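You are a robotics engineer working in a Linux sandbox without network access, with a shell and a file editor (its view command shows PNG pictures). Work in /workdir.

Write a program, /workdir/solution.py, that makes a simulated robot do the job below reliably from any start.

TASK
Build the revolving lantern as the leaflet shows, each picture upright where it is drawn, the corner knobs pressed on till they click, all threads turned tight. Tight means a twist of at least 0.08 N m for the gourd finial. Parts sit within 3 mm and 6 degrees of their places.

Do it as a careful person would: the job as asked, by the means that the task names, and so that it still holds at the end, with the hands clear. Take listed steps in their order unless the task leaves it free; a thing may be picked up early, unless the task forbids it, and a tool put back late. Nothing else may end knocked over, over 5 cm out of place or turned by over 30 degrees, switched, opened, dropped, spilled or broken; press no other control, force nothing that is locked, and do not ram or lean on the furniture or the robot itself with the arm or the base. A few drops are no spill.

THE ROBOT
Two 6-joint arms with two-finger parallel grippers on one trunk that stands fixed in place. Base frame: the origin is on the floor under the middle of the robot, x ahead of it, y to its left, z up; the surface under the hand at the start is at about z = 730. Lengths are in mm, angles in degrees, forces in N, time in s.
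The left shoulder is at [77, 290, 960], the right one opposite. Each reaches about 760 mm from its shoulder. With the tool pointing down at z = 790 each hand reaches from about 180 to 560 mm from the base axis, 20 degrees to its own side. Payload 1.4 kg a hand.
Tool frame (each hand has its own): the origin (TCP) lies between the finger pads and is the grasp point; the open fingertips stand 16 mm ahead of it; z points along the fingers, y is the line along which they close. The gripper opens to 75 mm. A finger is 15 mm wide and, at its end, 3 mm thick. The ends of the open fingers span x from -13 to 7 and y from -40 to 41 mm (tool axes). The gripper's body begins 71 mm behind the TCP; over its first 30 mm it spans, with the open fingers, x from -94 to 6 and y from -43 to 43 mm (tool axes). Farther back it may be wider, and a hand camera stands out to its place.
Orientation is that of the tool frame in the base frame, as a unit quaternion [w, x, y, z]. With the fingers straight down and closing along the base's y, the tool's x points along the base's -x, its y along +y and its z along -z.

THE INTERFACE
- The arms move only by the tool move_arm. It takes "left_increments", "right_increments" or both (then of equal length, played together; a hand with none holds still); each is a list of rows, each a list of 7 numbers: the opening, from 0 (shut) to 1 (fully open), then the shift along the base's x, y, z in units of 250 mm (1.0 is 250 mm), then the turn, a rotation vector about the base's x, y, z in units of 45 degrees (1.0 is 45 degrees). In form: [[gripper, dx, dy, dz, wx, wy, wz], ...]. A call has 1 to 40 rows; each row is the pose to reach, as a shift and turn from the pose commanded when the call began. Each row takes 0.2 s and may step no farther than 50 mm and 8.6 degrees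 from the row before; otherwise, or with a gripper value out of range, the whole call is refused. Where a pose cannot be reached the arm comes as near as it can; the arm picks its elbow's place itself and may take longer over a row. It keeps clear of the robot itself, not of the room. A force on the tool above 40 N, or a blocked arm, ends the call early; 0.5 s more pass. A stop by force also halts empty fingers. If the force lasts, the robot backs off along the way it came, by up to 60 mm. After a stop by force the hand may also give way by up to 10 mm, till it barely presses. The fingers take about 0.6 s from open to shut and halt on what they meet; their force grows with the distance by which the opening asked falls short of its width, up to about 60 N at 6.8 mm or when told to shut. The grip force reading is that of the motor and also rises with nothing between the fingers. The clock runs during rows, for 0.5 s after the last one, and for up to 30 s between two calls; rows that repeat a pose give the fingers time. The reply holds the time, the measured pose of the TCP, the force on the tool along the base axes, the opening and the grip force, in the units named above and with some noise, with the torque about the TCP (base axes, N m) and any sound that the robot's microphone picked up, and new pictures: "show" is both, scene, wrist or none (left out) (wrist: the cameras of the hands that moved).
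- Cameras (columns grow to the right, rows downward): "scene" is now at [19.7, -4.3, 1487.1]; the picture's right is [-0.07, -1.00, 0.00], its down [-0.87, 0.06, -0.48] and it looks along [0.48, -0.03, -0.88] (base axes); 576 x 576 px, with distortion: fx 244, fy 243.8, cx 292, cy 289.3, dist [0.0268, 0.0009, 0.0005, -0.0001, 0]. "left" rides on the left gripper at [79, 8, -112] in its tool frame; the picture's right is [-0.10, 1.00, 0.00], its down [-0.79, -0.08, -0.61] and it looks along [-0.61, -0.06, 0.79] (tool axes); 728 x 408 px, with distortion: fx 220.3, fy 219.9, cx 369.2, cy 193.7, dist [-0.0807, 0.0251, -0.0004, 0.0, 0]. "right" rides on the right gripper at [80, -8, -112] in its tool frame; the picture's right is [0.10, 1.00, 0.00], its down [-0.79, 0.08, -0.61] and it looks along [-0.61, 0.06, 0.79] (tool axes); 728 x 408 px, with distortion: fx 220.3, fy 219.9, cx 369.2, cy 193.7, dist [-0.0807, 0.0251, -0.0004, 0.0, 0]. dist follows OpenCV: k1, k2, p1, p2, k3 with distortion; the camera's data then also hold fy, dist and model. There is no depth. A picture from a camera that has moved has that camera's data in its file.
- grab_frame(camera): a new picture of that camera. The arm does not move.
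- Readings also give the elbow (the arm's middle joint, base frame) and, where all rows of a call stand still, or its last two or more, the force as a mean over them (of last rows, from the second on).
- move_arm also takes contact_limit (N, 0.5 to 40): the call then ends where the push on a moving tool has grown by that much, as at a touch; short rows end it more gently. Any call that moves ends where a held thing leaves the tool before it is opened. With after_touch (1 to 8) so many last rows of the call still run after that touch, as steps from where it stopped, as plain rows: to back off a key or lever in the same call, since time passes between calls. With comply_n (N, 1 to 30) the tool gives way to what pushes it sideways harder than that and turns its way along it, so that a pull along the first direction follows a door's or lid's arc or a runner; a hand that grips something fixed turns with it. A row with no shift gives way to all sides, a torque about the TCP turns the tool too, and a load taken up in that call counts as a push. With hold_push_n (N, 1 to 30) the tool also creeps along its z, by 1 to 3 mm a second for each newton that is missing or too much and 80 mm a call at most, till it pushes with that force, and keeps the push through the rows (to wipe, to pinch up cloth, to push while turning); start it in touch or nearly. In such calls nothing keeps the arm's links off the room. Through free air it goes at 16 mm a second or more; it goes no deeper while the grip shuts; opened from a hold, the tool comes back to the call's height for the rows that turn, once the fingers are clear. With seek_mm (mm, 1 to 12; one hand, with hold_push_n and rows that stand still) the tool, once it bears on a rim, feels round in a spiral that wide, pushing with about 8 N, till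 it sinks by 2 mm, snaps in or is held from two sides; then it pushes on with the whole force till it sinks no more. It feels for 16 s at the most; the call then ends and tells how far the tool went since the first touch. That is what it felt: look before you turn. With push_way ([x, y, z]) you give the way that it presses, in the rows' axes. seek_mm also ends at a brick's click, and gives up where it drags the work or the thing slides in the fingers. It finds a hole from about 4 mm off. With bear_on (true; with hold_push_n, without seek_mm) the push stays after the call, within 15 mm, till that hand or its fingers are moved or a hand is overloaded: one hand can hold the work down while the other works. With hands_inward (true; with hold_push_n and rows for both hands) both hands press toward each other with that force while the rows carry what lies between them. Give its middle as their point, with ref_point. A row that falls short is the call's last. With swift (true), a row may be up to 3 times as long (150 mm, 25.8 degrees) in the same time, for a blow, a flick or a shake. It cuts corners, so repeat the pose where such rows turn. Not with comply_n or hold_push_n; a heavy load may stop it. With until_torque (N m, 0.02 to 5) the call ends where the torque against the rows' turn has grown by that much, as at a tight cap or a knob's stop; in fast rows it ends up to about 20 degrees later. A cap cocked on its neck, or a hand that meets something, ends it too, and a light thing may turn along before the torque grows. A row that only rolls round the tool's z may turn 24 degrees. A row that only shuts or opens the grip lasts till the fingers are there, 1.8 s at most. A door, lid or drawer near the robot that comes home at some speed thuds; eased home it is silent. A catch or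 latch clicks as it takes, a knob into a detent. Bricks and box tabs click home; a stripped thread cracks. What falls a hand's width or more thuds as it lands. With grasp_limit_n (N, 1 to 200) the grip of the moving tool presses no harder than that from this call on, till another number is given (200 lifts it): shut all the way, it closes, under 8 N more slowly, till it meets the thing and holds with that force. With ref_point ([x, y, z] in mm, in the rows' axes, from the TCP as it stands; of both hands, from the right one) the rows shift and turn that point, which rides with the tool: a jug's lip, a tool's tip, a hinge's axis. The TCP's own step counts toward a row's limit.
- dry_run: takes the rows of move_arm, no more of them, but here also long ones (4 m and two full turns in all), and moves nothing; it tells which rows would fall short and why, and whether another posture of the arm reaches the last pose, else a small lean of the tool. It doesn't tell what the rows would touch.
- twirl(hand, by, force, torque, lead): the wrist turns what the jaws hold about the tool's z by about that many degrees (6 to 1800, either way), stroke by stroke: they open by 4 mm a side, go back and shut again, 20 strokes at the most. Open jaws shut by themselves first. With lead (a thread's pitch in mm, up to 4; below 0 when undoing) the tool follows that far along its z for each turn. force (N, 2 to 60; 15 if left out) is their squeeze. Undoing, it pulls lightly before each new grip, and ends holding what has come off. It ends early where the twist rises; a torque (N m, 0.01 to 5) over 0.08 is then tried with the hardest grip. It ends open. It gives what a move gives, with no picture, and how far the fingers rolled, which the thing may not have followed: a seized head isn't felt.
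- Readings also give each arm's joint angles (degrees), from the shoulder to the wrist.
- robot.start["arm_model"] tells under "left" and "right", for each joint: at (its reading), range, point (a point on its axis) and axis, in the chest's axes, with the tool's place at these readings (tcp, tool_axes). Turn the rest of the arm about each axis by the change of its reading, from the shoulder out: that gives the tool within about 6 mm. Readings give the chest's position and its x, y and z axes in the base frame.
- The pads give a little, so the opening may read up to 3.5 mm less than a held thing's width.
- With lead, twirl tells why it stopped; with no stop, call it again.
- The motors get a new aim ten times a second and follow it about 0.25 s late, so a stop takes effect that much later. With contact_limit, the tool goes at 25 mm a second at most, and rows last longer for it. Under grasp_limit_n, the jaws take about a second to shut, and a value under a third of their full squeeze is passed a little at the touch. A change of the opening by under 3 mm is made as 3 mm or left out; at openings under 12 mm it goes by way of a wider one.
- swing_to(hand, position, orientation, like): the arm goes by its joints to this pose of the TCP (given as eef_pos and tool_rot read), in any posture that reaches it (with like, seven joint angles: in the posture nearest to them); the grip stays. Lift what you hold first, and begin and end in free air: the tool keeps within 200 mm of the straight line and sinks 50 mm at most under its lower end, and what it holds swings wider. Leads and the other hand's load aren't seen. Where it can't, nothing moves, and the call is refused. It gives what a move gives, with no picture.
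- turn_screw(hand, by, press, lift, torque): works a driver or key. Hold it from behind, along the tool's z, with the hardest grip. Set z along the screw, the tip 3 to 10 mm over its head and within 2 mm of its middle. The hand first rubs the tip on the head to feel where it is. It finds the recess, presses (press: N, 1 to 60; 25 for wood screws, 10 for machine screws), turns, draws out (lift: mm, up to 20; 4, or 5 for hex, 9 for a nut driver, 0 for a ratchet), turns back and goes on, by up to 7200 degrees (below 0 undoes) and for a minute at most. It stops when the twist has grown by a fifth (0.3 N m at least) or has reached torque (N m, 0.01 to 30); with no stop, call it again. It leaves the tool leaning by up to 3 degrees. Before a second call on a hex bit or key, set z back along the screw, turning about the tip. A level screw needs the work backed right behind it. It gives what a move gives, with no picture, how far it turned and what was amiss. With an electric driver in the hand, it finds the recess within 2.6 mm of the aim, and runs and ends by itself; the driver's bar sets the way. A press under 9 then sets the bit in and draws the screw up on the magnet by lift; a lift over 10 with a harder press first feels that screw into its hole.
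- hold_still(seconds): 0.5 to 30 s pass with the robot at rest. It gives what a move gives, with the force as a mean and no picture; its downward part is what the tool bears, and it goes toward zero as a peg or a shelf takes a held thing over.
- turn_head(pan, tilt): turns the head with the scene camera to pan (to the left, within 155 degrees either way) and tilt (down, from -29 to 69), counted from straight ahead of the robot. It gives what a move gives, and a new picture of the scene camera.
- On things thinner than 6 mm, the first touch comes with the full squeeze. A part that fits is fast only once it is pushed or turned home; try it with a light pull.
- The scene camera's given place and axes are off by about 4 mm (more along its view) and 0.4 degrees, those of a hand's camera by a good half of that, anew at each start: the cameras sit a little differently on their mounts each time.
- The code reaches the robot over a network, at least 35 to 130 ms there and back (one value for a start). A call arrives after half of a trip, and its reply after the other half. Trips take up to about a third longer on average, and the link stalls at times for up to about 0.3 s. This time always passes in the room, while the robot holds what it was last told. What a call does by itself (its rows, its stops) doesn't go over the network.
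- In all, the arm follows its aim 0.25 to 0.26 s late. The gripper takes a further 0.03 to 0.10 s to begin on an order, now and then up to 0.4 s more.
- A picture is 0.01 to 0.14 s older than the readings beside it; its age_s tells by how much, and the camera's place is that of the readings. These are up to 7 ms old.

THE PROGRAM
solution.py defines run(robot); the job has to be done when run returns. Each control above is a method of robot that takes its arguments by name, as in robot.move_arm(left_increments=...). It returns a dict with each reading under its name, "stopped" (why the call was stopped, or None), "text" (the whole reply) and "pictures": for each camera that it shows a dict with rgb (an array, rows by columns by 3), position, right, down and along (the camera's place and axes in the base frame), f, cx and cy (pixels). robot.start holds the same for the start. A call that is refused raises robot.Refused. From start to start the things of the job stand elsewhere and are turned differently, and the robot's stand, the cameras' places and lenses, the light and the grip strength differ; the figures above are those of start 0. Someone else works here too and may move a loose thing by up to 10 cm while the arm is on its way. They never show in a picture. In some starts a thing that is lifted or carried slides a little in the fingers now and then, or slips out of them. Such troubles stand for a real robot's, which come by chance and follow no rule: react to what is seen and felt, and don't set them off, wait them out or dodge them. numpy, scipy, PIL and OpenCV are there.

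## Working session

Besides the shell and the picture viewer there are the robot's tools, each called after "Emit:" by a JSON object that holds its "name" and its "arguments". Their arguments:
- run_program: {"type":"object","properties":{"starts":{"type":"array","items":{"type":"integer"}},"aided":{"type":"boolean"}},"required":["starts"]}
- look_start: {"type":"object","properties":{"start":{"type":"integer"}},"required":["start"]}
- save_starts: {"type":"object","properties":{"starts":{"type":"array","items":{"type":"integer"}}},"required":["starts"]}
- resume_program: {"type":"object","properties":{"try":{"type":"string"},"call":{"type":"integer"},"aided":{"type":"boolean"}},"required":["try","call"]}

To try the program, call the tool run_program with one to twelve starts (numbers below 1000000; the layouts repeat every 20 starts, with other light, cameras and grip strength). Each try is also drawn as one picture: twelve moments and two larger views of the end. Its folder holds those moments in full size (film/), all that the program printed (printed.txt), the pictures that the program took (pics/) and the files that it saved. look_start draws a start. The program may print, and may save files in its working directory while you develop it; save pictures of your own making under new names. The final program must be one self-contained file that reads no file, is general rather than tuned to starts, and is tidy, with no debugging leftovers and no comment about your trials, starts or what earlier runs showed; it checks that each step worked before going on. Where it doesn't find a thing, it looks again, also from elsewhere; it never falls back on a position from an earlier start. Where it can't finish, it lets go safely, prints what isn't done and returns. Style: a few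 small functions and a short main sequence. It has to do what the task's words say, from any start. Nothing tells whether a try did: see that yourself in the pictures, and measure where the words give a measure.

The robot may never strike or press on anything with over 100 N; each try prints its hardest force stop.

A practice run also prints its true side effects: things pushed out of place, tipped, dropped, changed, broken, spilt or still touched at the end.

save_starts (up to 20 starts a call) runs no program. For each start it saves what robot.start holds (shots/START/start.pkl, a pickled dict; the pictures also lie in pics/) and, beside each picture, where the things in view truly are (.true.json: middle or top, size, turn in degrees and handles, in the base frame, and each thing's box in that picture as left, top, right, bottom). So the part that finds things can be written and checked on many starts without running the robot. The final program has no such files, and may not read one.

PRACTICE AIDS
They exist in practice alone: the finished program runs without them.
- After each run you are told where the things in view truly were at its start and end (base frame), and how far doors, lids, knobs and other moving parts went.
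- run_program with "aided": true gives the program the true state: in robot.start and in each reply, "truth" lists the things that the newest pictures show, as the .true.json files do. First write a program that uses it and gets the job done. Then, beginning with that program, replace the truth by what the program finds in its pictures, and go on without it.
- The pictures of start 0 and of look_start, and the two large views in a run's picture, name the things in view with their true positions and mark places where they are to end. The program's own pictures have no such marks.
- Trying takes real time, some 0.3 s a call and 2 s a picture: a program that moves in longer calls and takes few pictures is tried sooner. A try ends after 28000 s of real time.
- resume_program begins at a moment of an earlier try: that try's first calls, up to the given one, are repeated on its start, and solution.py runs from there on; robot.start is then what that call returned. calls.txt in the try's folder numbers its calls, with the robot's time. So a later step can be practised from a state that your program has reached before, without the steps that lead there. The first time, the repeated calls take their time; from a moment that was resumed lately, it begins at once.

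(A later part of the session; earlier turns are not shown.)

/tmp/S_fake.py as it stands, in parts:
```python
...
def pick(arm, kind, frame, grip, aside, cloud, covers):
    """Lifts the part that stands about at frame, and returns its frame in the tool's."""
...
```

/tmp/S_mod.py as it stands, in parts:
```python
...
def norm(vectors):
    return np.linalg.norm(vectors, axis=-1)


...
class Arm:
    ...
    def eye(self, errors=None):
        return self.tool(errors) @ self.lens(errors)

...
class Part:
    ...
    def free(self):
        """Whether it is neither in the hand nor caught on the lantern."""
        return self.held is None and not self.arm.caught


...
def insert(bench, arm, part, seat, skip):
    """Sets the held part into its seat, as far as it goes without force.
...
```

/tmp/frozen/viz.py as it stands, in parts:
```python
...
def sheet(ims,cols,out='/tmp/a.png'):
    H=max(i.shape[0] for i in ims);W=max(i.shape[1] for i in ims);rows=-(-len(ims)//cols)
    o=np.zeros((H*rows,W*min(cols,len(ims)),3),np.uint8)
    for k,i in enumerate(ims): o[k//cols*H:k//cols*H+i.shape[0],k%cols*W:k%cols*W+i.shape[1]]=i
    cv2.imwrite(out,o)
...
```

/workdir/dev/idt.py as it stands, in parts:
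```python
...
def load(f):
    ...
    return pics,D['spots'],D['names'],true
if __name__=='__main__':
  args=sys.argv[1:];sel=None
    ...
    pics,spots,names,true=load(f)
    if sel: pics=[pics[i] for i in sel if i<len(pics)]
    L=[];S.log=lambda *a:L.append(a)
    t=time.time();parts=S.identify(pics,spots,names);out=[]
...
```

Emit:
{"name": "run_program", "arguments": {"starts": [0,1,3,5,6,7,8,10,11,13,14,18], "aided": true}}

```text
start 0: the program ran to its end; ended at 160 s after 85 calls; force stops 0; side effects: none; picture: runs/039_start0/film.png
truly, at the start (base frame, mm): lantern base middle [406.0, -85.0, 742.0], turned 6.0 degrees; bamboo post middle [246.0, 216.0, 816.0], turned -91.0 degrees; bamboo post middle [316.0, 215.0, 816.0], turned -91.0 degrees; bamboo post middle [386.0, 214.0, 816.0], turned -91.0 degrees; bamboo post middle [456.0, 213.0, 816.0], turned -91.0 degrees; red star panel middle [321.0, 325.0, 798.0], turned -91.0 degrees; yellow carp panel middle [460.0, 323.0, 798.0], turned -91.0 degrees; blue moon panel middle [251.0, 326.0, 798.0], turned -91.0 degrees; green lotus panel middle [390.0, 324.0, 798.0], turned -91.0 degrees; tin candle middle [260.0, -290.0, 749.0], turned -90.0 degrees; tin candle middle [260.0, -365.0, 749.0], turned -90.0 degrees; lantern spindle middle [260.0, -430.0, 797.0], turned -90.0 degrees; paper shadow drum middle [470.0, -300.0, 768.0], turned -90.0 degrees; foil vane wheel middle [357.0, -300.0, 744.0], turned -90.0 degrees; lantern roof middle [433.0, -445.0, 751.0], turned -90.0 degrees; corner knob middle [245.0, 158.0, 747.0], turned -91.0 degrees
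truly, at the end (base frame, mm): lantern base middle [357.0, -55.0, 742.0], turned 83.0 degrees; bamboo post middle [246.0, 216.0, 816.0], turned -91.0 degrees; bamboo post middle [316.0, 215.0, 816.0], turned -91.0 degrees; bamboo post middle [386.0, 214.0, 816.0], turned -91.0 degrees; bamboo post middle [456.0, 213.0, 816.0], turned -91.0 degrees; red star panel middle [321.0, 325.0, 798.0], turned -91.0 degrees; yellow carp panel middle [460.0, 323.0, 798.0], turned -91.0 degrees; blue moon panel middle [251.0, 326.0, 798.0], turned -91.0 degrees; green lotus panel middle [390.0, 324.0, 798.0], turned -91.0 degrees; tin candle middle [260.0, -290.0, 749.0], turned -90.0 degrees; tin candle middle [260.0, -365.0, 749.0], turned -90.0 degrees; lantern spindle middle [260.0, -430.0, 797.0], turned -90.0 degrees; paper shadow drum middle [470.0, -300.0, 768.0], turned -90.0 degrees; foil vane wheel middle [357.0, -300.0, 744.0], turned -90.0 degrees; lantern roof middle [433.0, -445.0, 751.0], turned -90.0 degrees; corner knob middle [245.0, 158.0, 747.0], turned -91.0 degrees

start 1: the program ran to its end; ended at 181 s after 96 calls; force stops 0; side effects: none; picture: runs/039_start1/film.png
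truly, at the start (base frame, mm): lantern base middle [352.0, -119.0, 742.0], turned -6.0 degrees; bamboo post middle [249.0, 195.0, 816.0], turned -92.0 degrees; bamboo post middle [319.0, 193.0, 816.0], turned -92.0 degrees; bamboo post middle [389.0, 191.0, 816.0], turned -92.0 degrees; bamboo post middle [459.0, 189.0, 816.0], turned -92.0 degrees; red star panel middle [321.0, 303.0, 798.0], turned -92.0 degrees; yellow carp panel middle [461.0, 299.0, 798.0], turned -92.0 degrees; blue moon panel middle [255.0, 305.0, 798.0], turned -92.0 degrees; green lotus panel middle [391.0, 301.0, 798.0], turned -92.0 degrees; tin candle middle [260.0, -290.0, 749.0], turned -90.0 degrees; tin candle middle [260.0, -365.0, 749.0], turned -90.0 degrees; lantern spindle middle [260.0, -430.0, 797.0], turned -90.0 degrees; paper shadow drum middle [470.0, -300.0, 768.0], turned -90.0 degrees; foil vane wheel middle [357.0, -300.0, 744.0], turned -90.0 degrees; lantern roof middle [433.0, -445.0, 751.0], turned -90.0 degrees; corner knob middle [248.0, 137.0, 747.0], turned -92.0 degrees
truly, at the end (base frame, mm): lantern base middle [348.0, -60.0, 742.0], turned 83.0 degrees; bamboo post middle [249.0, 195.0, 816.0], turned -92.0 degrees; bamboo post middle [319.0, 193.0, 816.0], turned -92.0 degrees; bamboo post middle [389.0, 191.0, 816.0], turned -92.0 degrees; bamboo post middle [459.0, 189.0, 816.0], turned -92.0 degrees; red star panel middle [321.0, 303.0, 798.0], turned -92.0 degrees; yellow carp panel middle [461.0, 299.0, 798.0], turned -92.0 degrees; blue moon panel middle [255.0, 305.0, 798.0], turned -92.0 degrees; green lotus panel middle [391.0, 301.0, 798.0], turned -92.0 degrees; tin candle middle [260.0, -290.0, 749.0], turned -90.0 degrees; tin candle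 middle [260.0, -365.0, 749.0], turned -90.0 degrees; lantern spindle middle [260.0, -430.0, 797.0], turned -90.0 degrees; paper shadow drum middle [470.0, -300.0, 768.0], turned -90.0 degrees; foil vane wheel middle [357.0, -300.0, 744.0], turned -90.0 degrees; lantern roof middle [433.0, -445.0, 751.0], turned -90.0 degrees; corner knob middle [248.0, 137.0, 747.0], turned -92.0 degrees

start 3: the program ran to its end; ended at 171 s after 94 calls; force stops 0; side effects: none; picture: runs/039_start3/film.png
truly, at the start (base frame, mm): lantern base middle [521.0, -14.0, 742.0], turned 98.0 degrees; bamboo post middle [357.0, 218.0, 816.0], turned -91.0 degrees; bamboo post middle [427.0, 216.0, 816.0], turned -91.0 degrees; bamboo post middle [497.0, 214.0, 816.0], turned -91.0 degrees; bamboo post middle [567.0, 212.0, 816.0], turned -91.0 degrees; red star panel middle [427.0, 326.0, 798.0], turned -91.0 degrees; yellow carp panel middle [567.0, 322.0, 798.0], turned -91.0 degrees; blue moon panel middle [357.0, 328.0, 798.0], turned -91.0 degrees; green lotus panel middle [497.0, 324.0, 798.0], turned -91.0 degrees; tin candle middle [360.0, -290.0, 749.0], turned -90.0 degrees; tin candle middle [360.0, -365.0, 749.0], turned -90.0 degrees; lantern spindle middle [360.0, -430.0, 797.0], turned -90.0 degrees; paper shadow drum middle [570.0, -300.0, 768.0], turned -90.0 degrees; foil vane wheel middle [457.0, -300.0, 744.0], turned -90.0 degrees; lantern roof middle [533.0, -445.0, 751.0], turned -90.0 degrees; corner knob middle [355.0, 160.0, 747.0], turned -91.0 degrees
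truly, at the end (base frame, mm): lantern base middle [341.0, -63.0, 742.0], turned 82.0 degrees; bamboo post middle [357.0, 218.0, 816.0], turned -91.0 degrees; bamboo post middle [427.0, 216.0, 816.0], turned -91.0 degrees; bamboo post middle [497.0, 214.0, 816.0], turned -91.0 degrees; bamboo post middle [567.0, 212.0, 816.0], turned -91.0 degrees; red star panel middle [427.0, 326.0, 798.0], turned -91.0 degrees; yellow carp panel middle [567.0, 322.0, 798.0], turned -91.0 degrees; blue moon panel middle [357.0, 328.0, 798.0], turned -91.0 degrees; green lotus panel middle [497.0, 324.0, 798.0], turned -91.0 degrees; tin candle middle [360.0, -290.0, 749.0], turned -90.0 degrees; tin candle middle [360.0, -365.0, 749.0], turned -90.0 degrees; lantern spindle middle [360.0, -430.0, 797.0], turned -90.0 degrees; paper shadow drum middle [570.0, -300.0, 768.0], turned -90.0 degrees; foil vane wheel middle [457.0, -300.0, 744.0], turned -90.0 degrees; lantern roof middle [533.0, -445.0, 751.0], turned -90.0 degrees; corner knob middle [355.0, 160.0, 747.0], turned -91.0 degrees

start 5: the program ran to its end; ended at 165 s after 92 calls; force stops 0; side effects: none; picture: runs/039_start5/film.png
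truly, at the start (base frame, mm): lantern base middle [566.0, -80.0, 742.0], turned 65.0 degrees; bamboo post middle [397.0, 213.0, 816.0], turned -91.0 degrees; bamboo post middle [467.0, 212.0, 816.0], turned -91.0 degrees; bamboo post middle [537.0, 212.0, 816.0], turned -91.0 degrees; bamboo post middle [607.0, 211.0, 816.0], turned -91.0 degrees; red star panel middle [466.0, 323.0, 798.0], turned -91.0 degrees; yellow carp panel middle [606.0, 321.0, 798.0], turned -91.0 degrees; blue moon panel middle [396.0, 323.0, 798.0], turned -91.0 degrees; green lotus panel middle [536.0, 322.0, 798.0], turned -91.0 degrees; tin candle middle [410.0, -311.0, 749.0], turned -90.0 degrees; tin candle middle [410.0, -386.0, 749.0], turned -90.0 degrees; lantern spindle middle [410.0, -451.0, 797.0], turned -90.0 degrees; paper shadow drum middle [620.0, -321.0, 768.0], turned -90.0 degrees; foil vane wheel middle [507.0, -321.0, 744.0], turned -90.0 degrees; lantern roof middle [583.0, -466.0, 751.0], turned -90.0 degrees; corner knob middle [396.0, 155.0, 747.0], turned -91.0 degrees
truly, at the end (base frame, mm): lantern base middle [386.0, -51.0, 742.0], turned 83.0 degrees; bamboo post middle [397.0, 213.0, 816.0], turned -91.0 degrees; bamboo post middle [467.0, 212.0, 816.0], turned -91.0 degrees; bamboo post middle [537.0, 212.0, 816.0], turned -91.0 degrees; bamboo post middle [607.0, 211.0, 816.0], turned -91.0 degrees; red star panel middle [466.0, 323.0, 798.0], turned -91.0 degrees; yellow carp panel middle [606.0, 321.0, 798.0], turned -91.0 degrees; blue moon panel middle [396.0, 323.0, 798.0], turned -91.0 degrees; green lotus panel middle [536.0, 322.0, 798.0], turned -91.0 degrees; tin candle middle [410.0, -311.0, 749.0], turned -90.0 degrees; tin candle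 middle [410.0, -386.0, 749.0], turned -90.0 degrees; lantern spindle middle [410.0, -451.0, 797.0], turned -90.0 degrees; paper shadow drum middle [620.0, -321.0, 768.0], turned -90.0 degrees; foil vane wheel middle [507.0, -321.0, 744.0], turned -90.0 degrees; lantern roof middle [583.0, -466.0, 751.0], turned -90.0 degrees; corner knob middle [396.0, 155.0, 747.0], turned -91.0 degrees

start 6: the program ran to its end; ended at 165 s after 89 calls; force stops 0; side effects: none; picture: runs/039_start6/film.png
truly, at the start (base frame, mm): lantern base middle [259.0, -152.0, 742.0], turned -154.0 degrees; bamboo post middle [206.0, 156.0, 816.0], turned -88.0 degrees; bamboo post middle [276.0, 158.0, 816.0], turned -88.0 degrees; bamboo post middle [346.0, 161.0, 816.0], turned -88.0 degrees; bamboo post middle [416.0, 163.0, 816.0], turned -88.0 degrees; red star panel middle [270.0, 268.0, 798.0], turned -88.0 degrees; yellow carp panel middle [410.0, 273.0, 798.0], turned -88.0 degrees; blue moon panel middle [200.0, 266.0, 798.0], turned -88.0 degrees; green lotus panel middle [340.0, 270.0, 798.0], turned -88.0 degrees; tin candle middle [210.0, -340.0, 749.0], turned -90.0 degrees; tin candle middle [210.0, -415.0, 749.0], turned -90.0 degrees; paper shadow drum middle [420.0, -350.0, 768.0], turned -90.0 degrees; foil vane wheel middle [307.0, -350.0, 744.0], turned -90.0 degrees; lantern roof middle [383.0, -495.0, 751.0], turned -90.0 degrees; corner knob middle [208.0, 98.0, 747.0], turned -88.0 degrees; corner knob middle [278.0, 100.0, 747.0], turned -88.0 degrees
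truly, at the end (base frame, mm): lantern base middle [341.0, -63.0, 742.0], turned 83.0 degrees; bamboo post middle [206.0, 156.0, 816.0], turned -88.0 degrees; bamboo post middle [276.0, 158.0, 816.0], turned -88.0 degrees; bamboo post middle [346.0, 161.0, 816.0], turned -88.0 degrees; bamboo post middle [416.0, 163.0, 816.0], turned -88.0 degrees; red star panel middle [270.0, 268.0, 798.0], turned -88.0 degrees; yellow carp panel middle [410.0, 273.0, 798.0], turned -88.0 degrees; blue moon panel middle [200.0, 266.0, 798.0], turned -88.0 degrees; green lotus panel middle [340.0, 270.0, 798.0], turned -88.0 degrees; tin candle middle [210.0, -340.0, 749.0], turned -90.0 degrees; tin candle middle [210.0, -415.0, 749.0], turned -90.0 degrees; lantern spindle middle [210.0, -480.0, 797.0], turned -90.0 degrees; paper shadow drum middle [420.0, -350.0, 768.0], turned -90.0 degrees; foil vane wheel middle [307.0, -350.0, 744.0], turned -90.0 degrees; lantern roof middle [383.0, -495.0, 751.0], turned -90.0 degrees; corner knob middle [208.0, 98.0, 747.0], turned -88.0 degrees

start 7: the program ran to its end; ended at 161 s after 91 calls; force stops 0; side effects: none; picture: runs/039_start7/film.png
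truly, at the start (base frame, mm): lantern base middle [505.0, -174.0, 742.0], turned -167.0 degrees; bamboo post middle [342.0, 111.0, 816.0], turned -89.0 degrees; bamboo post middle [412.0, 113.0, 816.0], turned -89.0 degrees; bamboo post middle [482.0, 114.0, 816.0], turned -89.0 degrees; bamboo post middle [552.0, 116.0, 816.0], turned -89.0 degrees; red star panel middle [408.0, 223.0, 798.0], turned -89.0 degrees; yellow carp panel middle [548.0, 226.0, 798.0], turned -89.0 degrees; blue moon panel middle [338.0, 221.0, 798.0], turned -89.0 degrees; green lotus panel middle [478.0, 224.0, 798.0], turned -89.0 degrees; tin candle middle [354.0, -387.0, 749.0], turned -89.0 degrees; tin candle middle [356.0, -462.0, 749.0], turned -89.0 degrees; lantern spindle middle [357.0, -527.0, 797.0], turned -89.0 degrees; paper shadow drum middle [565.0, -393.0, 768.0], turned -89.0 degrees; foil vane wheel middle [452.0, -395.0, 744.0], turned -89.0 degrees; lantern roof middle [530.0, -539.0, 751.0], turned -89.0 degrees; corner knob middle [343.0, 53.0, 747.0], turned -89.0 degrees
truly, at the end (base frame, mm): lantern base middle [349.0, -86.0, 742.0], turned 83.0 degrees; bamboo post middle [342.0, 111.0, 816.0], turned -89.0 degrees; bamboo post middle [412.0, 113.0, 816.0], turned -89.0 degrees; bamboo post middle [482.0, 114.0, 816.0], turned -89.0 degrees; bamboo post middle [552.0, 116.0, 816.0], turned -89.0 degrees; red star panel middle [408.0, 223.0, 798.0], turned -89.0 degrees; yellow carp panel middle [548.0, 226.0, 798.0], turned -89.0 degrees; blue moon panel middle [338.0, 221.0, 798.0], turned -89.0 degrees; green lotus panel middle [478.0, 224.0, 798.0], turned -89.0 degrees; tin candle middle [354.0, -387.0, 749.0], turned -89.0 degrees; tin candle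 middle [356.0, -462.0, 749.0], turned -89.0 degrees; lantern spindle middle [357.0, -527.0, 797.0], turned -89.0 degrees; paper shadow drum middle [565.0, -393.0, 768.0], turned -89.0 degrees; foil vane wheel middle [452.0, -395.0, 744.0], turned -89.0 degrees; lantern roof middle [530.0, -539.0, 751.0], turned -89.0 degrees; corner knob middle [343.0, 53.0, 747.0], turned -89.0 degrees

start 8: the program ran to its end; ended at 157 s after 88 calls; force stops 0; side effects: none; picture: runs/039_start8/film.png
truly, at the start (base frame, mm): lantern base middle [340.0, -148.0, 742.0], turned 18.0 degrees; bamboo post middle [197.0, 145.0, 816.0], turned -90.0 degrees; bamboo post middle [267.0, 145.0, 816.0], turned -90.0 degrees; bamboo post middle [337.0, 145.0, 816.0], turned -90.0 degrees; bamboo post middle [407.0, 145.0, 816.0], turned -90.0 degrees; red star panel middle [265.0, 255.0, 798.0], turned -90.0 degrees; yellow carp panel middle [405.0, 255.0, 798.0], turned -90.0 degrees; blue moon panel middle [195.0, 255.0, 798.0], turned -90.0 degrees; green lotus panel middle [335.0, 255.0, 798.0], turned -90.0 degrees; tin candle middle [207.0, -347.0, 749.0], turned -90.0 degrees; tin candle middle [207.0, -422.0, 749.0], turned -90.0 degrees; paper shadow drum middle [417.0, -356.0, 768.0], turned -90.0 degrees; foil vane wheel middle [304.0, -356.0, 744.0], turned -90.0 degrees; lantern roof middle [380.0, -501.0, 751.0], turned -90.0 degrees; corner knob middle [197.0, 87.0, 747.0], turned -90.0 degrees; corner knob middle [267.0, 87.0, 747.0], turned -90.0 degrees
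truly, at the end (base frame, mm): lantern base middle [350.0, -63.0, 742.0], turned 83.0 degrees; bamboo post middle [197.0, 145.0, 816.0], turned -90.0 degrees; bamboo post middle [267.0, 145.0, 816.0], turned -90.0 degrees; bamboo post middle [337.0, 145.0, 816.0], turned -90.0 degrees; bamboo post middle [407.0, 145.0, 816.0], turned -90.0 degrees; red star panel middle [265.0, 255.0, 798.0], turned -90.0 degrees; yellow carp panel middle [405.0, 255.0, 798.0], turned -90.0 degrees; blue moon panel middle [195.0, 255.0, 798.0], turned -90.0 degrees; green lotus panel middle [335.0, 255.0, 798.0], turned -90.0 degrees; tin candle middle [207.0, -347.0, 749.0], turned -90.0 degrees; tin candle middle [207.0, -422.0, 749.0], turned -90.0 degrees; lantern spindle middle [207.0, -487.0, 797.0], turned -90.0 degrees; paper shadow drum middle [417.0, -356.0, 768.0], turned -90.0 degrees; foil vane wheel middle [304.0, -356.0, 744.0], turned -90.0 degrees; lantern roof middle [380.0, -501.0, 751.0], turned -90.0 degrees; corner knob middle [197.0, 87.0, 747.0], turned -90.0 degrees

start 10: the program ran to its end; ended at 164 s after 92 calls; force stops 0; side effects: none; picture: runs/039_start10/film.png
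truly, at the start (base frame, mm): lantern base middle [418.0, 12.0, 742.0], turned -136.0 degrees; bamboo post middle [300.0, 268.0, 816.0], turned -87.0 degrees; bamboo post middle [370.0, 271.0, 816.0], turned -87.0 degrees; bamboo post middle [440.0, 275.0, 816.0], turned -87.0 degrees; bamboo post middle [510.0, 279.0, 816.0], turned -87.0 degrees; red star panel middle [362.0, 381.0, 798.0], turned -87.0 degrees; yellow carp panel middle [502.0, 389.0, 798.0], turned -87.0 degrees; blue moon panel middle [292.0, 377.0, 798.0], turned -87.0 degrees; green lotus panel middle [432.0, 385.0, 798.0], turned -87.0 degrees; tin candle middle [306.0, -242.0, 749.0], turned -89.0 degrees; tin candle middle [308.0, -317.0, 749.0], turned -89.0 degrees; lantern spindle middle [310.0, -382.0, 797.0], turned -89.0 degrees; paper shadow drum middle [516.0, -247.0, 768.0], turned -89.0 degrees; foil vane wheel middle [403.0, -250.0, 744.0], turned -89.0 degrees; lantern roof middle [483.0, -393.0, 751.0], turned -89.0 degrees; corner knob middle [303.0, 210.0, 747.0], turned -87.0 degrees
truly, at the end (base frame, mm): lantern base middle [346.0, -56.0, 742.0], turned 83.0 degrees; bamboo post middle [300.0, 268.0, 816.0], turned -87.0 degrees; bamboo post middle [370.0, 271.0, 816.0], turned -87.0 degrees; bamboo post middle [440.0, 275.0, 816.0], turned -87.0 degrees; bamboo post middle [510.0, 279.0, 816.0], turned -87.0 degrees; red star panel middle [362.0, 381.0, 798.0], turned -87.0 degrees; yellow carp panel middle [502.0, 389.0, 798.0], turned -87.0 degrees; blue moon panel middle [292.0, 377.0, 798.0], turned -87.0 degrees; green lotus panel middle [432.0, 385.0, 798.0], turned -87.0 degrees; tin candle middle [306.0, -242.0, 749.0], turned -89.0 degrees; tin candle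 middle [308.0, -317.0, 749.0], turned -89.0 degrees; lantern spindle middle [310.0, -382.0, 797.0], turned -89.0 degrees; paper shadow drum middle [516.0, -247.0, 768.0], turned -89.0 degrees; foil vane wheel middle [403.0, -250.0, 744.0], turned -89.0 degrees; lantern roof middle [483.0, -393.0, 751.0], turned -89.0 degrees; corner knob middle [303.0, 210.0, 747.0], turned -87.0 degrees

start 11: the program ran to its end; ended at 162 s after 91 calls; force stops 0; side effects: none; picture: runs/039_start11/film.png
truly, at the start (base frame, mm): lantern base middle [468.0, -109.0, 742.0], turned 64.0 degrees; bamboo post middle [303.0, 134.0, 816.0], turned -87.0 degrees; bamboo post middle [373.0, 137.0, 816.0], turned -87.0 degrees; bamboo post middle [443.0, 140.0, 816.0], turned -87.0 degrees; bamboo post middle [513.0, 143.0, 816.0], turned -87.0 degrees; red star panel middle [366.0, 247.0, 798.0], turned -87.0 degrees; yellow carp panel middle [506.0, 253.0, 798.0], turned -87.0 degrees; blue moon panel middle [296.0, 244.0, 798.0], turned -87.0 degrees; green lotus panel middle [436.0, 250.0, 798.0], turned -87.0 degrees; tin candle middle [300.0, -329.0, 749.0], turned -87.0 degrees; tin candle middle [304.0, -404.0, 749.0], turned -87.0 degrees; lantern spindle middle [307.0, -469.0, 797.0], turned -87.0 degrees; paper shadow drum middle [510.0, -328.0, 768.0], turned -87.0 degrees; foil vane wheel middle [397.0, -334.0, 744.0], turned -87.0 degrees; lantern roof middle [481.0, -475.0, 751.0], turned -87.0 degrees; corner knob middle [306.0, 76.0, 747.0], turned -87.0 degrees
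truly, at the end (base frame, mm): lantern base middle [348.0, -74.0, 742.0], turned 82.0 degrees; bamboo post middle [303.0, 134.0, 816.0], turned -87.0 degrees; bamboo post middle [373.0, 137.0, 816.0], turned -87.0 degrees; bamboo post middle [443.0, 140.0, 816.0], turned -87.0 degrees; bamboo post middle [513.0, 143.0, 816.0], turned -87.0 degrees; red star panel middle [366.0, 247.0, 798.0], turned -87.0 degrees; yellow carp panel middle [506.0, 253.0, 798.0], turned -87.0 degrees; blue moon panel middle [296.0, 244.0, 798.0], turned -87.0 degrees; green lotus panel middle [436.0, 250.0, 798.0], turned -87.0 degrees; tin candle middle [300.0, -329.0, 749.0], turned -87.0 degrees; tin candle middle [304.0, -404.0, 749.0], turned -87.0 degrees; lantern spindle middle [307.0, -469.0, 797.0], turned -87.0 degrees; paper shadow drum middle [510.0, -328.0, 768.0], turned -87.0 degrees; foil vane wheel middle [397.0, -334.0, 744.0], turned -87.0 degrees; lantern roof middle [481.0, -475.0, 751.0], turned -87.0 degrees; corner knob middle [306.0, 76.0, 747.0], turned -87.0 degrees

start 13: the program ran to its end; ended at 197 s after 103 calls; force stops 0; side effects: none; picture: runs/039_start13/film.png
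truly, at the start (base frame, mm): lantern base middle [519.0, 19.0, 742.0], turned -45.0 degrees; bamboo post middle [390.0, 302.0, 816.0], turned -92.0 degrees; bamboo post middle [460.0, 300.0, 816.0], turned -92.0 degrees; bamboo post middle [530.0, 298.0, 816.0], turned -92.0 degrees; bamboo post middle [600.0, 296.0, 816.0], turned -92.0 degrees; red star panel middle [462.0, 410.0, 798.0], turned -92.0 degrees; yellow carp panel middle [602.0, 406.0, 798.0], turned -92.0 degrees; blue moon panel middle [392.0, 412.0, 798.0], turned -92.0 degrees; green lotus panel middle [532.0, 408.0, 798.0], turned -92.0 degrees; tin candle middle [410.0, -190.0, 749.0], turned -90.0 degrees; tin candle middle [410.0, -265.0, 749.0], turned -90.0 degrees; lantern spindle middle [410.0, -330.0, 797.0], turned -90.0 degrees; paper shadow drum middle [620.0, -200.0, 768.0], turned -90.0 degrees; foil vane wheel middle [507.0, -200.0, 744.0], turned -90.0 degrees; lantern roof middle [583.0, -345.0, 751.0], turned -90.0 degrees; corner knob middle [389.0, 244.0, 747.0], turned -92.0 degrees
truly, at the end (base frame, mm): lantern base middle [402.0, -44.0, 742.0], turned 79.0 degrees; bamboo post middle [390.0, 302.0, 816.0], turned -92.0 degrees; bamboo post middle [460.0, 300.0, 816.0], turned -92.0 degrees; bamboo post middle [530.0, 298.0, 816.0], turned -92.0 degrees; bamboo post middle [600.0, 296.0, 816.0], turned -92.0 degrees; red star panel middle [462.0, 410.0, 798.0], turned -92.0 degrees; yellow carp panel middle [602.0, 406.0, 798.0], turned -92.0 degrees; blue moon panel middle [392.0, 412.0, 798.0], turned -92.0 degrees; green lotus panel middle [532.0, 408.0, 798.0], turned -92.0 degrees; tin candle middle [410.0, -190.0, 749.0], turned -90.0 degrees; tin candle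 middle [410.0, -265.0, 749.0], turned -90.0 degrees; lantern spindle middle [410.0, -330.0, 797.0], turned -90.0 degrees; paper shadow drum middle [620.0, -200.0, 768.0], turned -90.0 degrees; foil vane wheel middle [507.0, -200.0, 744.0], turned -90.0 degrees; lantern roof middle [583.0, -345.0, 751.0], turned -90.0 degrees; corner knob middle [389.0, 244.0, 747.0], turned -92.0 degrees

start 14: the program ran to its end; ended at 155 s after 91 calls; force stops 0; side effects: none; picture: runs/039_start14/film.png
truly, at the start (base frame, mm): lantern base middle [435.0, -64.0, 742.0], turned 71.0 degrees; bamboo post middle [255.0, 183.0, 816.0], turned -86.0 degrees; bamboo post middle [325.0, 188.0, 816.0], turned -86.0 degrees; bamboo post middle [395.0, 192.0, 816.0], turned -86.0 degrees; bamboo post middle [464.0, 197.0, 816.0], turned -86.0 degrees; red star panel middle [320.0, 298.0, 798.0], turned -86.0 degrees; yellow carp panel middle [459.0, 307.0, 798.0], turned -86.0 degrees; blue moon panel middle [251.0, 293.0, 798.0], turned -86.0 degrees; green lotus panel middle [390.0, 302.0, 798.0], turned -86.0 degrees; tin candle middle [255.0, -290.0, 749.0], turned -90.0 degrees; tin candle middle [255.0, -365.0, 749.0], turned -90.0 degrees; lantern spindle middle [256.0, -430.0, 797.0], turned -90.0 degrees; paper shadow drum middle [465.0, -299.0, 768.0], turned -90.0 degrees; foil vane wheel middle [352.0, -299.0, 744.0], turned -90.0 degrees; lantern roof middle [429.0, -444.0, 751.0], turned -90.0 degrees; corner knob middle [259.0, 125.0, 747.0], turned -86.0 degrees
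truly, at the end (base frame, mm): lantern base middle [347.0, -58.0, 742.0], turned 82.0 degrees; bamboo post middle [255.0, 183.0, 816.0], turned -86.0 degrees; bamboo post middle [325.0, 188.0, 816.0], turned -86.0 degrees; bamboo post middle [395.0, 192.0, 816.0], turned -86.0 degrees; bamboo post middle [464.0, 197.0, 816.0], turned -86.0 degrees; red star panel middle [320.0, 298.0, 798.0], turned -86.0 degrees; yellow carp panel middle [459.0, 307.0, 798.0], turned -86.0 degrees; blue moon panel middle [251.0, 293.0, 798.0], turned -86.0 degrees; green lotus panel middle [390.0, 302.0, 798.0], turned -86.0 degrees; tin candle middle [255.0, -290.0, 749.0], turned -90.0 degrees; tin candle middle [255.0, -365.0, 749.0], turned -90.0 degrees; lantern spindle middle [256.0, -430.0, 797.0], turned -90.0 degrees; paper shadow drum middle [465.0, -299.0, 768.0], turned -90.0 degrees; foil vane wheel middle [352.0, -299.0, 744.0], turned -90.0 degrees; lantern roof middle [429.0, -444.0, 751.0], turned -90.0 degrees; corner knob middle [259.0, 125.0, 747.0], turned -86.0 degrees

start 18: the program ran to its end; ended at 204 s after 114 calls; force stops 0; side effects: none; picture: runs/039_start18/film.png
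truly, at the start (base frame, mm): lantern base middle [484.0, -79.0, 742.0], turned 73.0 degrees; bamboo post middle [355.0, 231.0, 816.0], turned -91.0 degrees; bamboo post middle [425.0, 231.0, 816.0], turned -91.0 degrees; bamboo post middle [495.0, 230.0, 816.0], turned -91.0 degrees; bamboo post middle [565.0, 229.0, 816.0], turned -91.0 degrees; red star panel middle [424.0, 341.0, 798.0], turned -91.0 degrees; yellow carp panel middle [564.0, 339.0, 798.0], turned -91.0 degrees; blue moon panel middle [354.0, 341.0, 798.0], turned -91.0 degrees; green lotus panel middle [494.0, 340.0, 798.0], turned -91.0 degrees; tin candle middle [361.0, -285.0, 749.0], turned -90.0 degrees; tin candle middle [361.0, -360.0, 749.0], turned -90.0 degrees; lantern spindle middle [362.0, -425.0, 797.0], turned -90.0 degrees; paper shadow drum middle [571.0, -293.0, 768.0], turned -90.0 degrees; foil vane wheel middle [458.0, -294.0, 744.0], turned -90.0 degrees; lantern roof middle [535.0, -438.0, 751.0], turned -90.0 degrees; corner knob middle [355.0, 173.0, 747.0], turned -91.0 degrees
truly, at the end (base frame, mm): lantern base middle [350.0, -59.0, 742.0], turned 83.0 degrees; bamboo post middle [355.0, 231.0, 816.0], turned -91.0 degrees; bamboo post middle [425.0, 231.0, 816.0], turned -91.0 degrees; bamboo post middle [495.0, 230.0, 816.0], turned -91.0 degrees; bamboo post middle [565.0, 229.0, 816.0], turned -91.0 degrees; red star panel middle [424.0, 341.0, 798.0], turned -91.0 degrees; yellow carp panel middle [564.0, 339.0, 798.0], turned -91.0 degrees; blue moon panel middle [354.0, 341.0, 798.0], turned -91.0 degrees; green lotus panel middle [494.0, 340.0, 798.0], turned -91.0 degrees; tin candle middle [361.0, -285.0, 749.0], turned -90.0 degrees; tin candle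 middle [361.0, -360.0, 749.0], turned -90.0 degrees; lantern spindle middle [362.0, -425.0, 797.0], turned -90.0 degrees; paper shadow drum middle [571.0, -293.0, 768.0], turned -90.0 degrees; foil vane wheel middle [458.0, -294.0, 744.0], turned -90.0 degrees; lantern roof middle [535.0, -438.0, 751.0], turned -90.0 degrees; corner knob middle [355.0, 173.0, 747.0], turned -91.0 degrees
```

```bash
cd /workdir/dev; grep -h "no view\|TROUBLE" ../runs/039_start*/log.txt | cut -c1-100 | head; ls ../runs/039_start*/view*.pkl | wc -l; cat > /tmp/q.py <<'E'
import sys;sys.path.insert(0,'/workdir/dev')
from idt import *
pics,spots,names,true=load(sys.argv[1])
ims=[cv2.resize(cv2.rotate((p.rgb*(.6+.4*p.free[...,None])).clip(0,255).astype('u1')[...,::-1],cv2.ROTATE_180)[100:],None,fx=.85,fy=.85,interpolation=cv2.INTER_AREA) for p in pics[1:]];viz.sheet(ims,3)
E
python3 /tmp/q.py ../runs/039_start5/view*.pkl
```

```text
[66|134] no view [242. 320. 960.] 0
[70|142] no view [ 239.5  -350.17  960.  ] 0
[77|156] no view [247.  302.5 960. ] 0
[81|164] no view [ 247. -345.  960.] 0
[20|46] TROUBLE right arm stopped: stopped in row 17 (right hand): the held thing left the tool; the
[3|8] no view [ 220.82 -175.26  946.74] 0
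[67|136] no view [227. 280. 960.] 0
[66|129] no view [219.5  251.58 960.  ] 0
12
```

View /tmp/a.png

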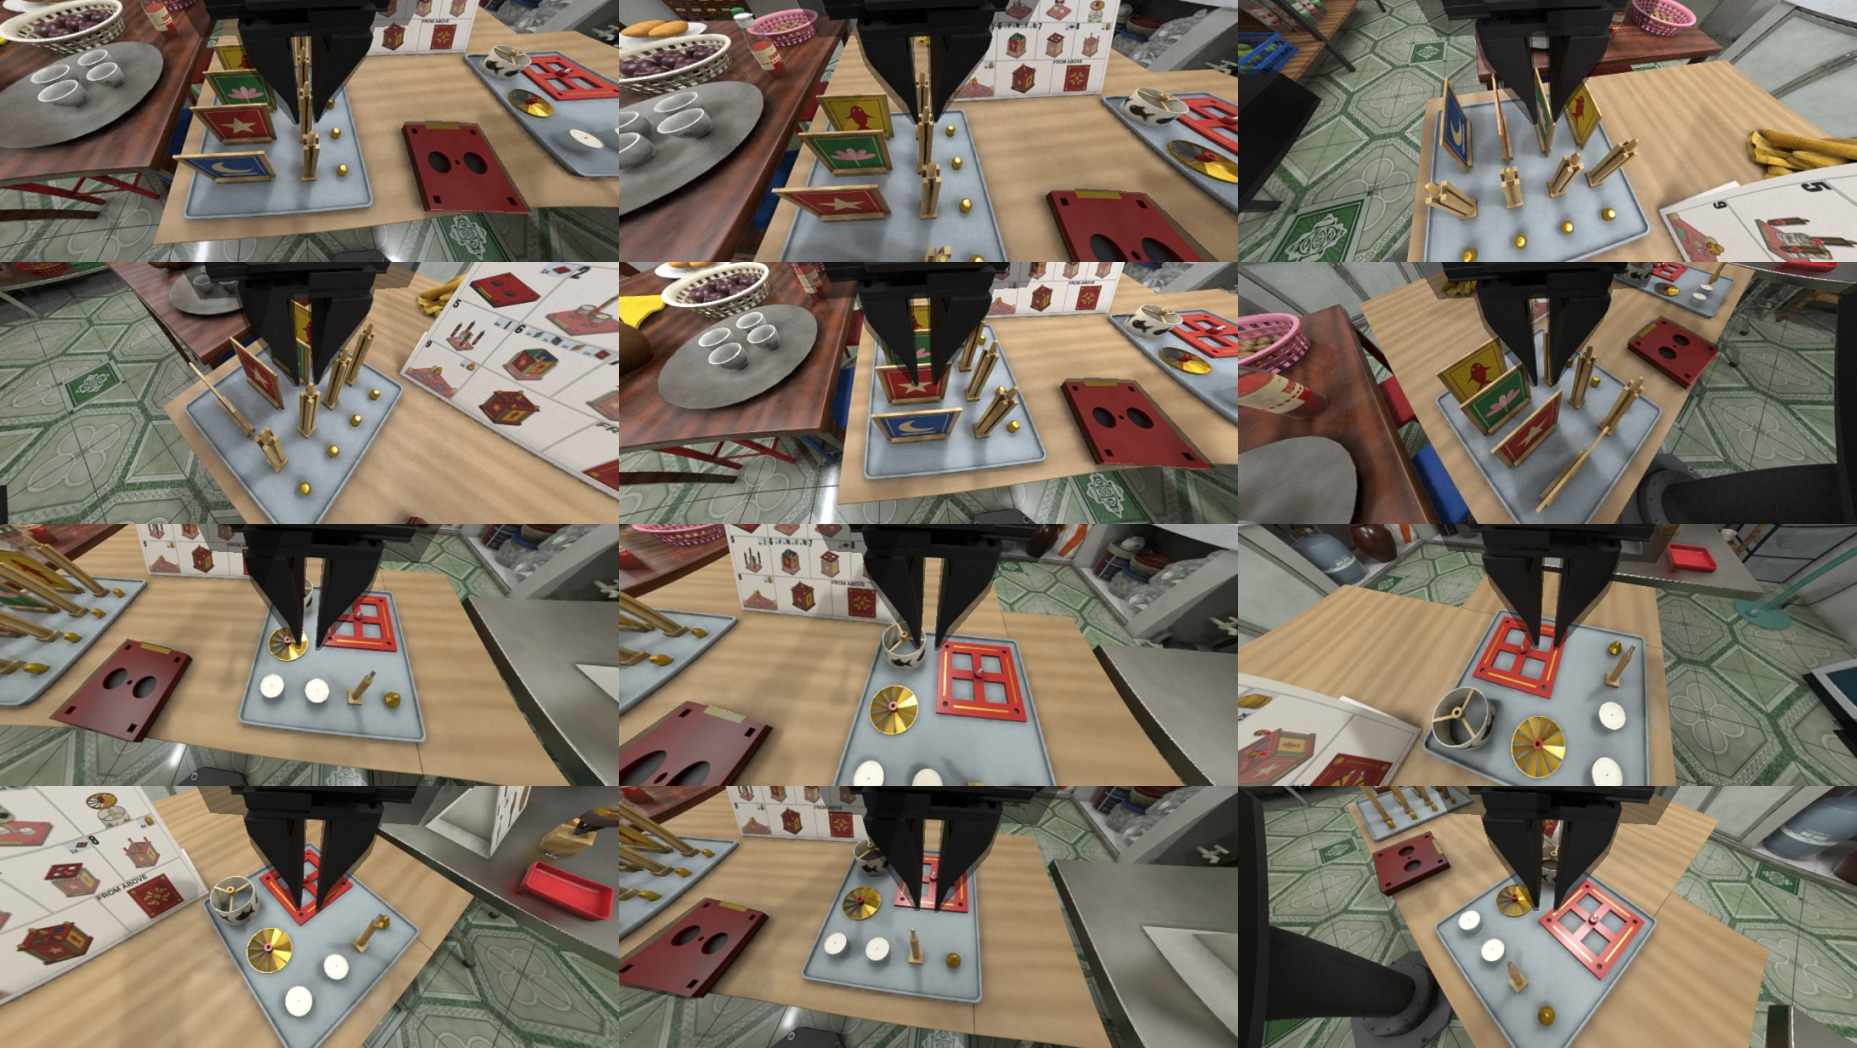

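```bash
cd /workdir/dev; python3 - <<'E'
s=open('idt.py').read()
s=s.replace("    if sel: pics=[pics[i] for i in sel if i<len(pics)]\n","    if sel: pics=pick(pics,spots,sel)\n")
s=s.replace("if __name__","""def pick(pics,spots,sel):
    out=[pics[0]]
    for p in pics[1:]:
        side=np.sign(p.eye[1,3]+55+200*p.eye[1,2]);own=spots[side*(spots[:,1]+55)>0];mid=np.percentile(own,(3,97),axis=0).mean(0);V=[(-110,-40,0),(-10,-40,0),(0,-30,80),(-60,-60,45),(-110,60,0),(-50,50,-40)]
        i=np.argmin([np.linalg.norm(p.eye[:2,3]-mid[:2]-(x-79*np.cos(np.radians(w)),side*(y-79*np.sin(np.radians(w))))) for x,y,w in V])
        if i in sel: out.append(p)
    return out
if __name__""")
open('idt.py','w').write(s)
E
cat > ida.sh <<'E'
#!/bin/bash
# ida.sh views files...
export OMP_NUM_THREADS=1 OPENBLAS_NUM_THREADS=1; v=$1; shift
printf '%s\n' "$@" | xargs -P2 -n3 python3 idt.py -v "$v" 2>&1
E
chmod +x ida.sh; ./ida.sh 0,1,2,3 ../runs/039_start*/view*.pkl
```

```text
039_0/85 8 24s roof 1.28/0.24 1,0|moon 0.86/0.37 4,0|star 1.19/0.41 3,2|lotu 1.02/0.21 1,1|carp 0.79/0.31 3,1|post 1.27/0.36 2,3|whee 1.99/-0.08 1|drum 0.36/0.09 2|spin 1.54/0.69 1|cand 1.56/0.80 3|fini 1.14/0.57 3|knob 1.40/0.09 2
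039_11/91 9 31s roof 1.13/0.24 2,1|moon 0.51/0.12 0,2|star 1.14/0.44 3,0|lotu 1.04/0.31 2,3|carp 0.81/0.44 1,1|post 1.28/0.40 2,8|whee 1.95/-0.16 1|drum 0.40/0.38 132!!!|spin 2.16/0.86 2|cand 1.66/1.04 3|fini 1.39/0.45 7|knob 1.22/-0.04 3
039_1/96 8 24s roof 0.85/0.18 1,0|moon 0.76/-0.11 5,1|star 1.08/0.30 2,0|lotu 0.79/0.29 2,3|carp 0.80/0.39 1,0|post 1.18/0.26 3,5|whee 1.77/-0.09 1|drum 0.31/0.10 3|spin 1.55/0.82 5|cand 1.28/0.62 3|fini 0.95/0.49 4|knob 1.16/0.11 2
039_13/103 9 27s roof 1.12/0.22 7,2|moon 0.54/0.13 3,1|star 0.97/0.24 2,0|lotu 0.73/0.20 2,2|carp 0.34/0.32 78,24!!!|post 0.40/0.25 634,38!!!|whee 2.11/-0.19 4|drum 0.31/0.08 4|spin 1.02/0.45 577!!!|cand 1.90/0.57 2|fini 1.04/0.42 5|knob 0.44/0.11 10
039_10/92 9 29s roof 1.38/0.30 1,0|moon 0.72/0.29 1,0|star 1.31/0.29 1,1|lotu 1.20/0.38 1,1|carp 0.89/0.41 2,0|post 1.37/0.34 4,6|whee 2.22/-0.01 1|drum 0.26/0.24 23!!!|spin 2.17/0.77 4|cand 1.96/0.65 1|fini 1.54/0.50 0|knob 1.78/0.12 8
039_14/91 9 28s roof 1.70/0.36 4,1|moon 0.75/0.24 5,1|star 1.37/0.59 4,2|lotu 1.24/0.65 5,0|carp 0.76/0.44 2,1|post 1.35/0.35 3,3|whee 2.48/-0.04 2|drum 0.45/0.02 3|spin 2.01/0.85 5|cand 1.91/0.52 3|fini 1.26/0.65 5|knob 1.38/0.02 6
039_18/114 9 31s roof 1.25/0.24 2,0|moon 0.66/0.24 1,0|star 1.15/0.39 4,1|lotu 0.96/0.27 3,3|carp 0.87/0.29 1,2|post 1.30/0.28 2,10|whee 2.09/-0.15 1|drum 0.29/0.20 3|spin 2.03/0.64 1|cand 1.57/0.43 2|fini 1.41/0.60 2|knob 1.42/0.09 2
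039_6/89 9 29s roof 0.88/0.25 2,0|moon 0.63/0.20 1,0|star 1.12/0.49 3,1|lotu 1.00/0.30 2,2|carp 0.77/0.28 1,4|post 1.27/0.31 3,6|whee 1.94/-0.14 1|drum 0.26/0.21 1|spin 1.52/1.00 5|cand 1.17/0.54 2|fini 0.76/0.60 2|knob 1.14/0.12 3
039_3/94 9 28s roof 1.30/0.30 2,0|moon 0.83/0.34 1,1|star 0.98/0.47 1,0|lotu 0.91/0.39 3,4|carp 0.89/0.31 2,1|post 1.32/0.30 2,7|whee 2.02/-0.21 1|drum 0.33/0.31 126!!!|spin 1.88/0.72 1|cand 1.67/1.09 2|fini 1.47/0.46 3|knob 1.48/-0.01 5
039_7/91 9 32s roof 1.35/0.29 5,0|moon 0.57/0.10 2,0|star 1.24/0.48 2,1|lotu 1.02/0.26 1,3|carp 0.65/0.55 4,2|post 1.32/0.28 5,3|whee 2.07/0.00 3|drum 0.40/0.10 7|spin 1.65/0.86 5|cand 1.33/0.63 4|fini 0.87/0.54 3|knob 1.34/0.27 9
039_5/92 9 28s roof 1.14/0.22 3,0|moon 0.67/0.26 3,0|star 1.25/0.50 2,1|lotu 1.12/0.33 2,2|carp 0.73/0.40 5,0|post 1.26/0.25 3,4|whee 1.79/-0.13 2|drum 0.38/0.10 2|spin 1.76/0.86 4|cand 1.60/0.94 3|fini 1.03/0.55 1|knob 1.48/0.24 5
039_8/88 9 28s roof 1.46/0.40 3,0|moon 0.55/0.03 5,1|star 1.04/0.55 4,0|lotu 0.96/0.31 2,1|carp 0.76/0.25 6,1|post 1.12/0.38 3,3|whee 2.35/-0.17 1|drum 0.45/0.11 1|spin 1.70/0.85 4|cand 1.54/0.62 2|fini 0.70/0.45 5|knob 1.19/0.04 2
```

```bash
cd /workdir/dev; grep -l TROUBLE ../runs/039_start*/log.txt; grep -v "stoop\|settle\|swing" ../runs/039_start13/log.txt | cut -c1-190 | head -50; for s in 0 1 3 5 6 7 8 10 11 13 14 18; do grep -A1 "ERR left" ../runs/039_start$s/log.txt | tr -d '\n' | sed 's/  */ /g' | cut -d']' -f2 | cut -c1-200; done
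```

```text
../runs/039_start18/log.txt
[3|5] base 0.27 [520.3   18.65] -134.66544810082334
[6|16] learn right site 0.98 [ 521.45   17.35 -135.24] 0.98 [ 0.05  0.04  0.02  0.69  0.28 -1.05  0.05  0.19  0.1 ]
[9|21] learn right site 1.0 [ 520.5    16.14 -134.96] 1.0 [ 0.04  0.04  0.03  0.69  0.23 -1.24  1.51 -0.72 -0.17]
[13|28] learn right site 0.99 [ 520.99   17.35 -135.28] 0.99 [ 0.04  0.03  0.02  0.54  0.2  -0.84  0.18 -1.28  0.11]
[14|28] shift 92 pitch 30 -135 -> -45 [405. -40.]
[16|35] learn right site 0.93 [ 520.66   18.3  -134.67] 0.93 [ 0.03  0.06  0.09  0.54  0.11 -1.08  0.2  -1.57  0.04]
[18|39] learn right site 0.99 [ 521.64   17.98 -134.84] 0.99 [ 0.03  0.1   0.15  0.43  0.16 -1.18  0.13 -1.55  0.03]
[20|45] base width 26.0
[21|53] carried 26.0 [ 0.11 -3.88  3.88] [-1.8, -1.7, 4.7]
[24|59] learn right site 0.96 [403.09 -36.41 -43.83] 0.96 [-0.03 -0.31  0.29  0.77 -0.53 -3.75  1.01 -1.69  0.55]
[25|59] shift 12 pitch 0 -44 -> -7 [405. -40.]
[28|70] learn right site 0.91 [401.76 -38.76 -42.75] 0.91 [-0.14 -0.5   0.41  0.8  -0.68 -4.38  0.84 -1.34  1.11]
[30|73] learn right site 0.91 [402.01 -39.31 -42.16] 0.91 [-0.19 -0.52  0.4   0.82 -0.75 -4.96  0.6  -1.87  1.25]
[32|79] base width 26.2
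[33|85] carried 26.2 [ 0.09 -1.74 -1.71] [0.7, -1.5, 0.6]
[36|91] learn right site 0.96 [403.73 -43.03  -7.41] 0.96 [-0.2  -0.53  0.32  0.85 -0.67 -4.48  0.65 -1.62  1.17]
[39|95] learn right site 0.98 [404.09 -41.69  -7.38] 0.98 [-0.23 -0.1   0.08  0.45 -0.46 -4.45  0.06 -1.58  0.06]
[42|99] learn right site 0.98 [404.6  -42.56  -8.12] 0.98 [-0.17  0.    0.07  0.31 -0.42 -3.69 -0.61 -1.43 -0.33]
[45|106] learn right site 0.92 [404.01 -42.96  -8.57] 0.92 [-0.16 -0.09  0.19  0.27 -0.34 -3.28 -0.56 -0.86 -0.88]
[49|117] learn left site 0.94 [405.82 -42.14  -9.05] 0.94 [ 0.03  0.02  0.01  0.37 -1.19  3.69 -0.1  -0.5  -1.23]
[52|121] learn left site 0.96 [404.77 -41.31  -9.49] 0.96 [-0.1   0.12  0.08  0.11 -1.46  3.18  1.61 -0.72 -2.18]
[55|126] learn left site 0.89 [403.82 -42.04  -9.78] 0.89 [-0.21  0.15  0.07 -0.14 -1.37  2.74  3.19 -0.68 -2.59]
[58|130] learn left site 0.96 [403.85 -42.45  -9.84] 0.96 [-0.21  0.2   0.21 -0.39 -1.43  2.65  3.04 -0.66 -2.81]
[61|135] learn left site 0.99 [403.96 -42.72  -9.84] 0.99 [-0.21  0.29  0.19 -0.49 -1.36  2.65  3.01 -0.46 -2.79]
[64|141] learn left site 0.94 [404.03 -42.18 -10.12] 0.94 [-0.25  0.26  0.26 -0.45 -1.42  2.32  3.53  0.1  -2.98]
[103|197] ERR left [ -0.25   0.26   0.26  -0.45  -1.42   2.32   3.53   0.1   -2.98   0.1   -0.06  -0.06  -0.     0.     0.    -0.    -0.    -0.     1.    -0.16  -4.4  404.03 -42.18 -10.12   
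  -0.57] [0.34 0.33 0.36 0.43 0.26 0.44 0.63 0.62 1.4  0.11 0.15 0.17 0.1  0.15 0.15 0.22 0.14 0.12 1.68 1.65 1.69 2.43 1.8  0.48 1.   1.   1.   1.   1.   1.   0.22 0.24]
[103|197] ERR right [ -0.16  -0.09   0.19   0.27  -0.34  -3.28  -0.56  -0.86  -0.88   0.41   0.01  -0.01   0.    -0.    -0.    -0.     0.    -0.     1.44  -1.8  -10.68 404.01 -42.96  -8.57  
  -0.51] [0.33 0.3  0.34 0.34 0.21 0.31 0.47 0.55 1.11 0.07 0.14 0.17 0.1  0.15 0.15 0.22 0.14 0.12 1.51 1.37 1.58 1.62 1.44 0.41 1.   1.   1.   1.   1.   1.   0.2  0.22]
[103|197] real 163.7941291332245 cpu 12.474107821
 ERR left [ 0.2 0.29 -0.03 -2.59 1.68 1.81 -1.35 -0.86 -0.2 -0.12 -0.06 -0.04 0. 0. 0. 0. 0. -0. 0.35 0.14 -5.54 357.53 -55.58 -6.83 0. 0. 0. 0. 0. 0. 0.17 -0.49
 ERR left [ -0.09 0.14 0.34 0.77 -1.4 -1.43 -1.77 0.07 -0.43 -0.16 0.16 0.13 0. 0. 0. -0. -0. -0. 1.3 0.2 -5.63 347.16 -59.94 -7.63 0. 0. 0. 0. 0. 0. 0.09 -0.48
 ERR left [ -0.15 0.23 0.54 0.73 -0.95 3.13 0.72 -1.93 -1.18 -0.16 -0.05 -0.01 -0. 0. 0. -0. 0. 0. 1.33 0.28 -6.21 340.87 -61.71 -8.35 0. 0. 0. 0. 0. 0. 0.39 -0.72
 ERR left [ -0.22 0.44 -0.23 -3.45 -1.42 3.35 0.15 -0.73 -0.46 0.14 0.11 0.08 -0. 0. 0. 0. -0. -0. 1.71 0.39 -4.42 386.99 -51.94 -7.31 0. 0. 0. 0. 0. 0. 0.33 -0.63
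 ERR left [ -0.12 0.25 0.32 -0.69 -1.26 0.88 -0.84 1.89 -0.95 -0.11 0.09 0.02 0. 0. 0. -0. -0. 0. 1.24 0.28 -6.28 340.76 -62.49 -7.25 0. 0. 0. 0. 0. 0. 0.37 -0.59
 ERR left [ -0.16 0.32 0.17 1.87 -1.96 -4.47 -2.29 -0.34 0.62 -0.09 0.05 0.08 -0. 0. -0. -0. 0. -0. 1.54 0.54 -5.37 349.34 -88.07 -7.55 0. 0. 0. 0. 0. 0. 0.19 -0.58
 ERR left [ 0.06 0.51 0.28 3.74 -1.22 1.1 3.05 1.24 -0.25 -0.23 -0.04 -0.06 -0. 0. 0. -0. 0. -0. 0.59 0.69 -5.57 351.01 -66.64 -7.73 0. 0. 0. 0. 0. 0. 0.34 -0.54
 ERR left [ 0.12 0.23 0.64 0.49 0.56 1.12 4.68 -0.54 -4.68 -0.01 0.02 0.03 0. 0. -0. -0. 0. -0. 1.03 0.2 -4.71 347.49 -56.92 -6.74 0. 0. 0. 0. 0. 0. 0.15 -0.67
 ERR left [ 0.01 0.34 0.6 -0.44 -0.64 0.84 -1.44 1.95 -2.95 -0.26 0.06 -0.01 0. 0. 0. -0. -0. 0. 0.61 0.04 -5.51 347.32 -73.53 -8.22 0. 0. 0. 0. 0. 0. 0.44 -0.84
 ERR left [ -0.25 0.26 0.26 -0.45 -1.42 2.32 3.53 0.1 -2.98 0.1 -0.06 -0.06 -0. 0. 0. -0. -0. -0. 1. -0.16 -4.4 404.03 -42.18 -10.12 0. 0. 0. 0. 0. 0. 0.21 -0.57
 ERR left [ 0.19 0.22 0.23 0.93 2.3 2.61 -0.09 0.01 -2.28 -0.1 0.2 0.13 0. 0. 0. -0. -0. -0. 0.41 0.23 -4.21 349.65 -59.05 -7.31 0. 0. 0. 0. 0. 0. 0.08 -0.66
 ERR left [ -0.13 0.34 0.51 1.59 -2.58 -0.33 -1.92 -0.95 -1.51 -0.28 -0.01 0.02 0. 0. 0. 0. -0. 0. 1.08 0.11 -5.65 348.15 -58.19 -7.79 0. 0. 0. 0. 0. 0. 0.32 -0.53
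```

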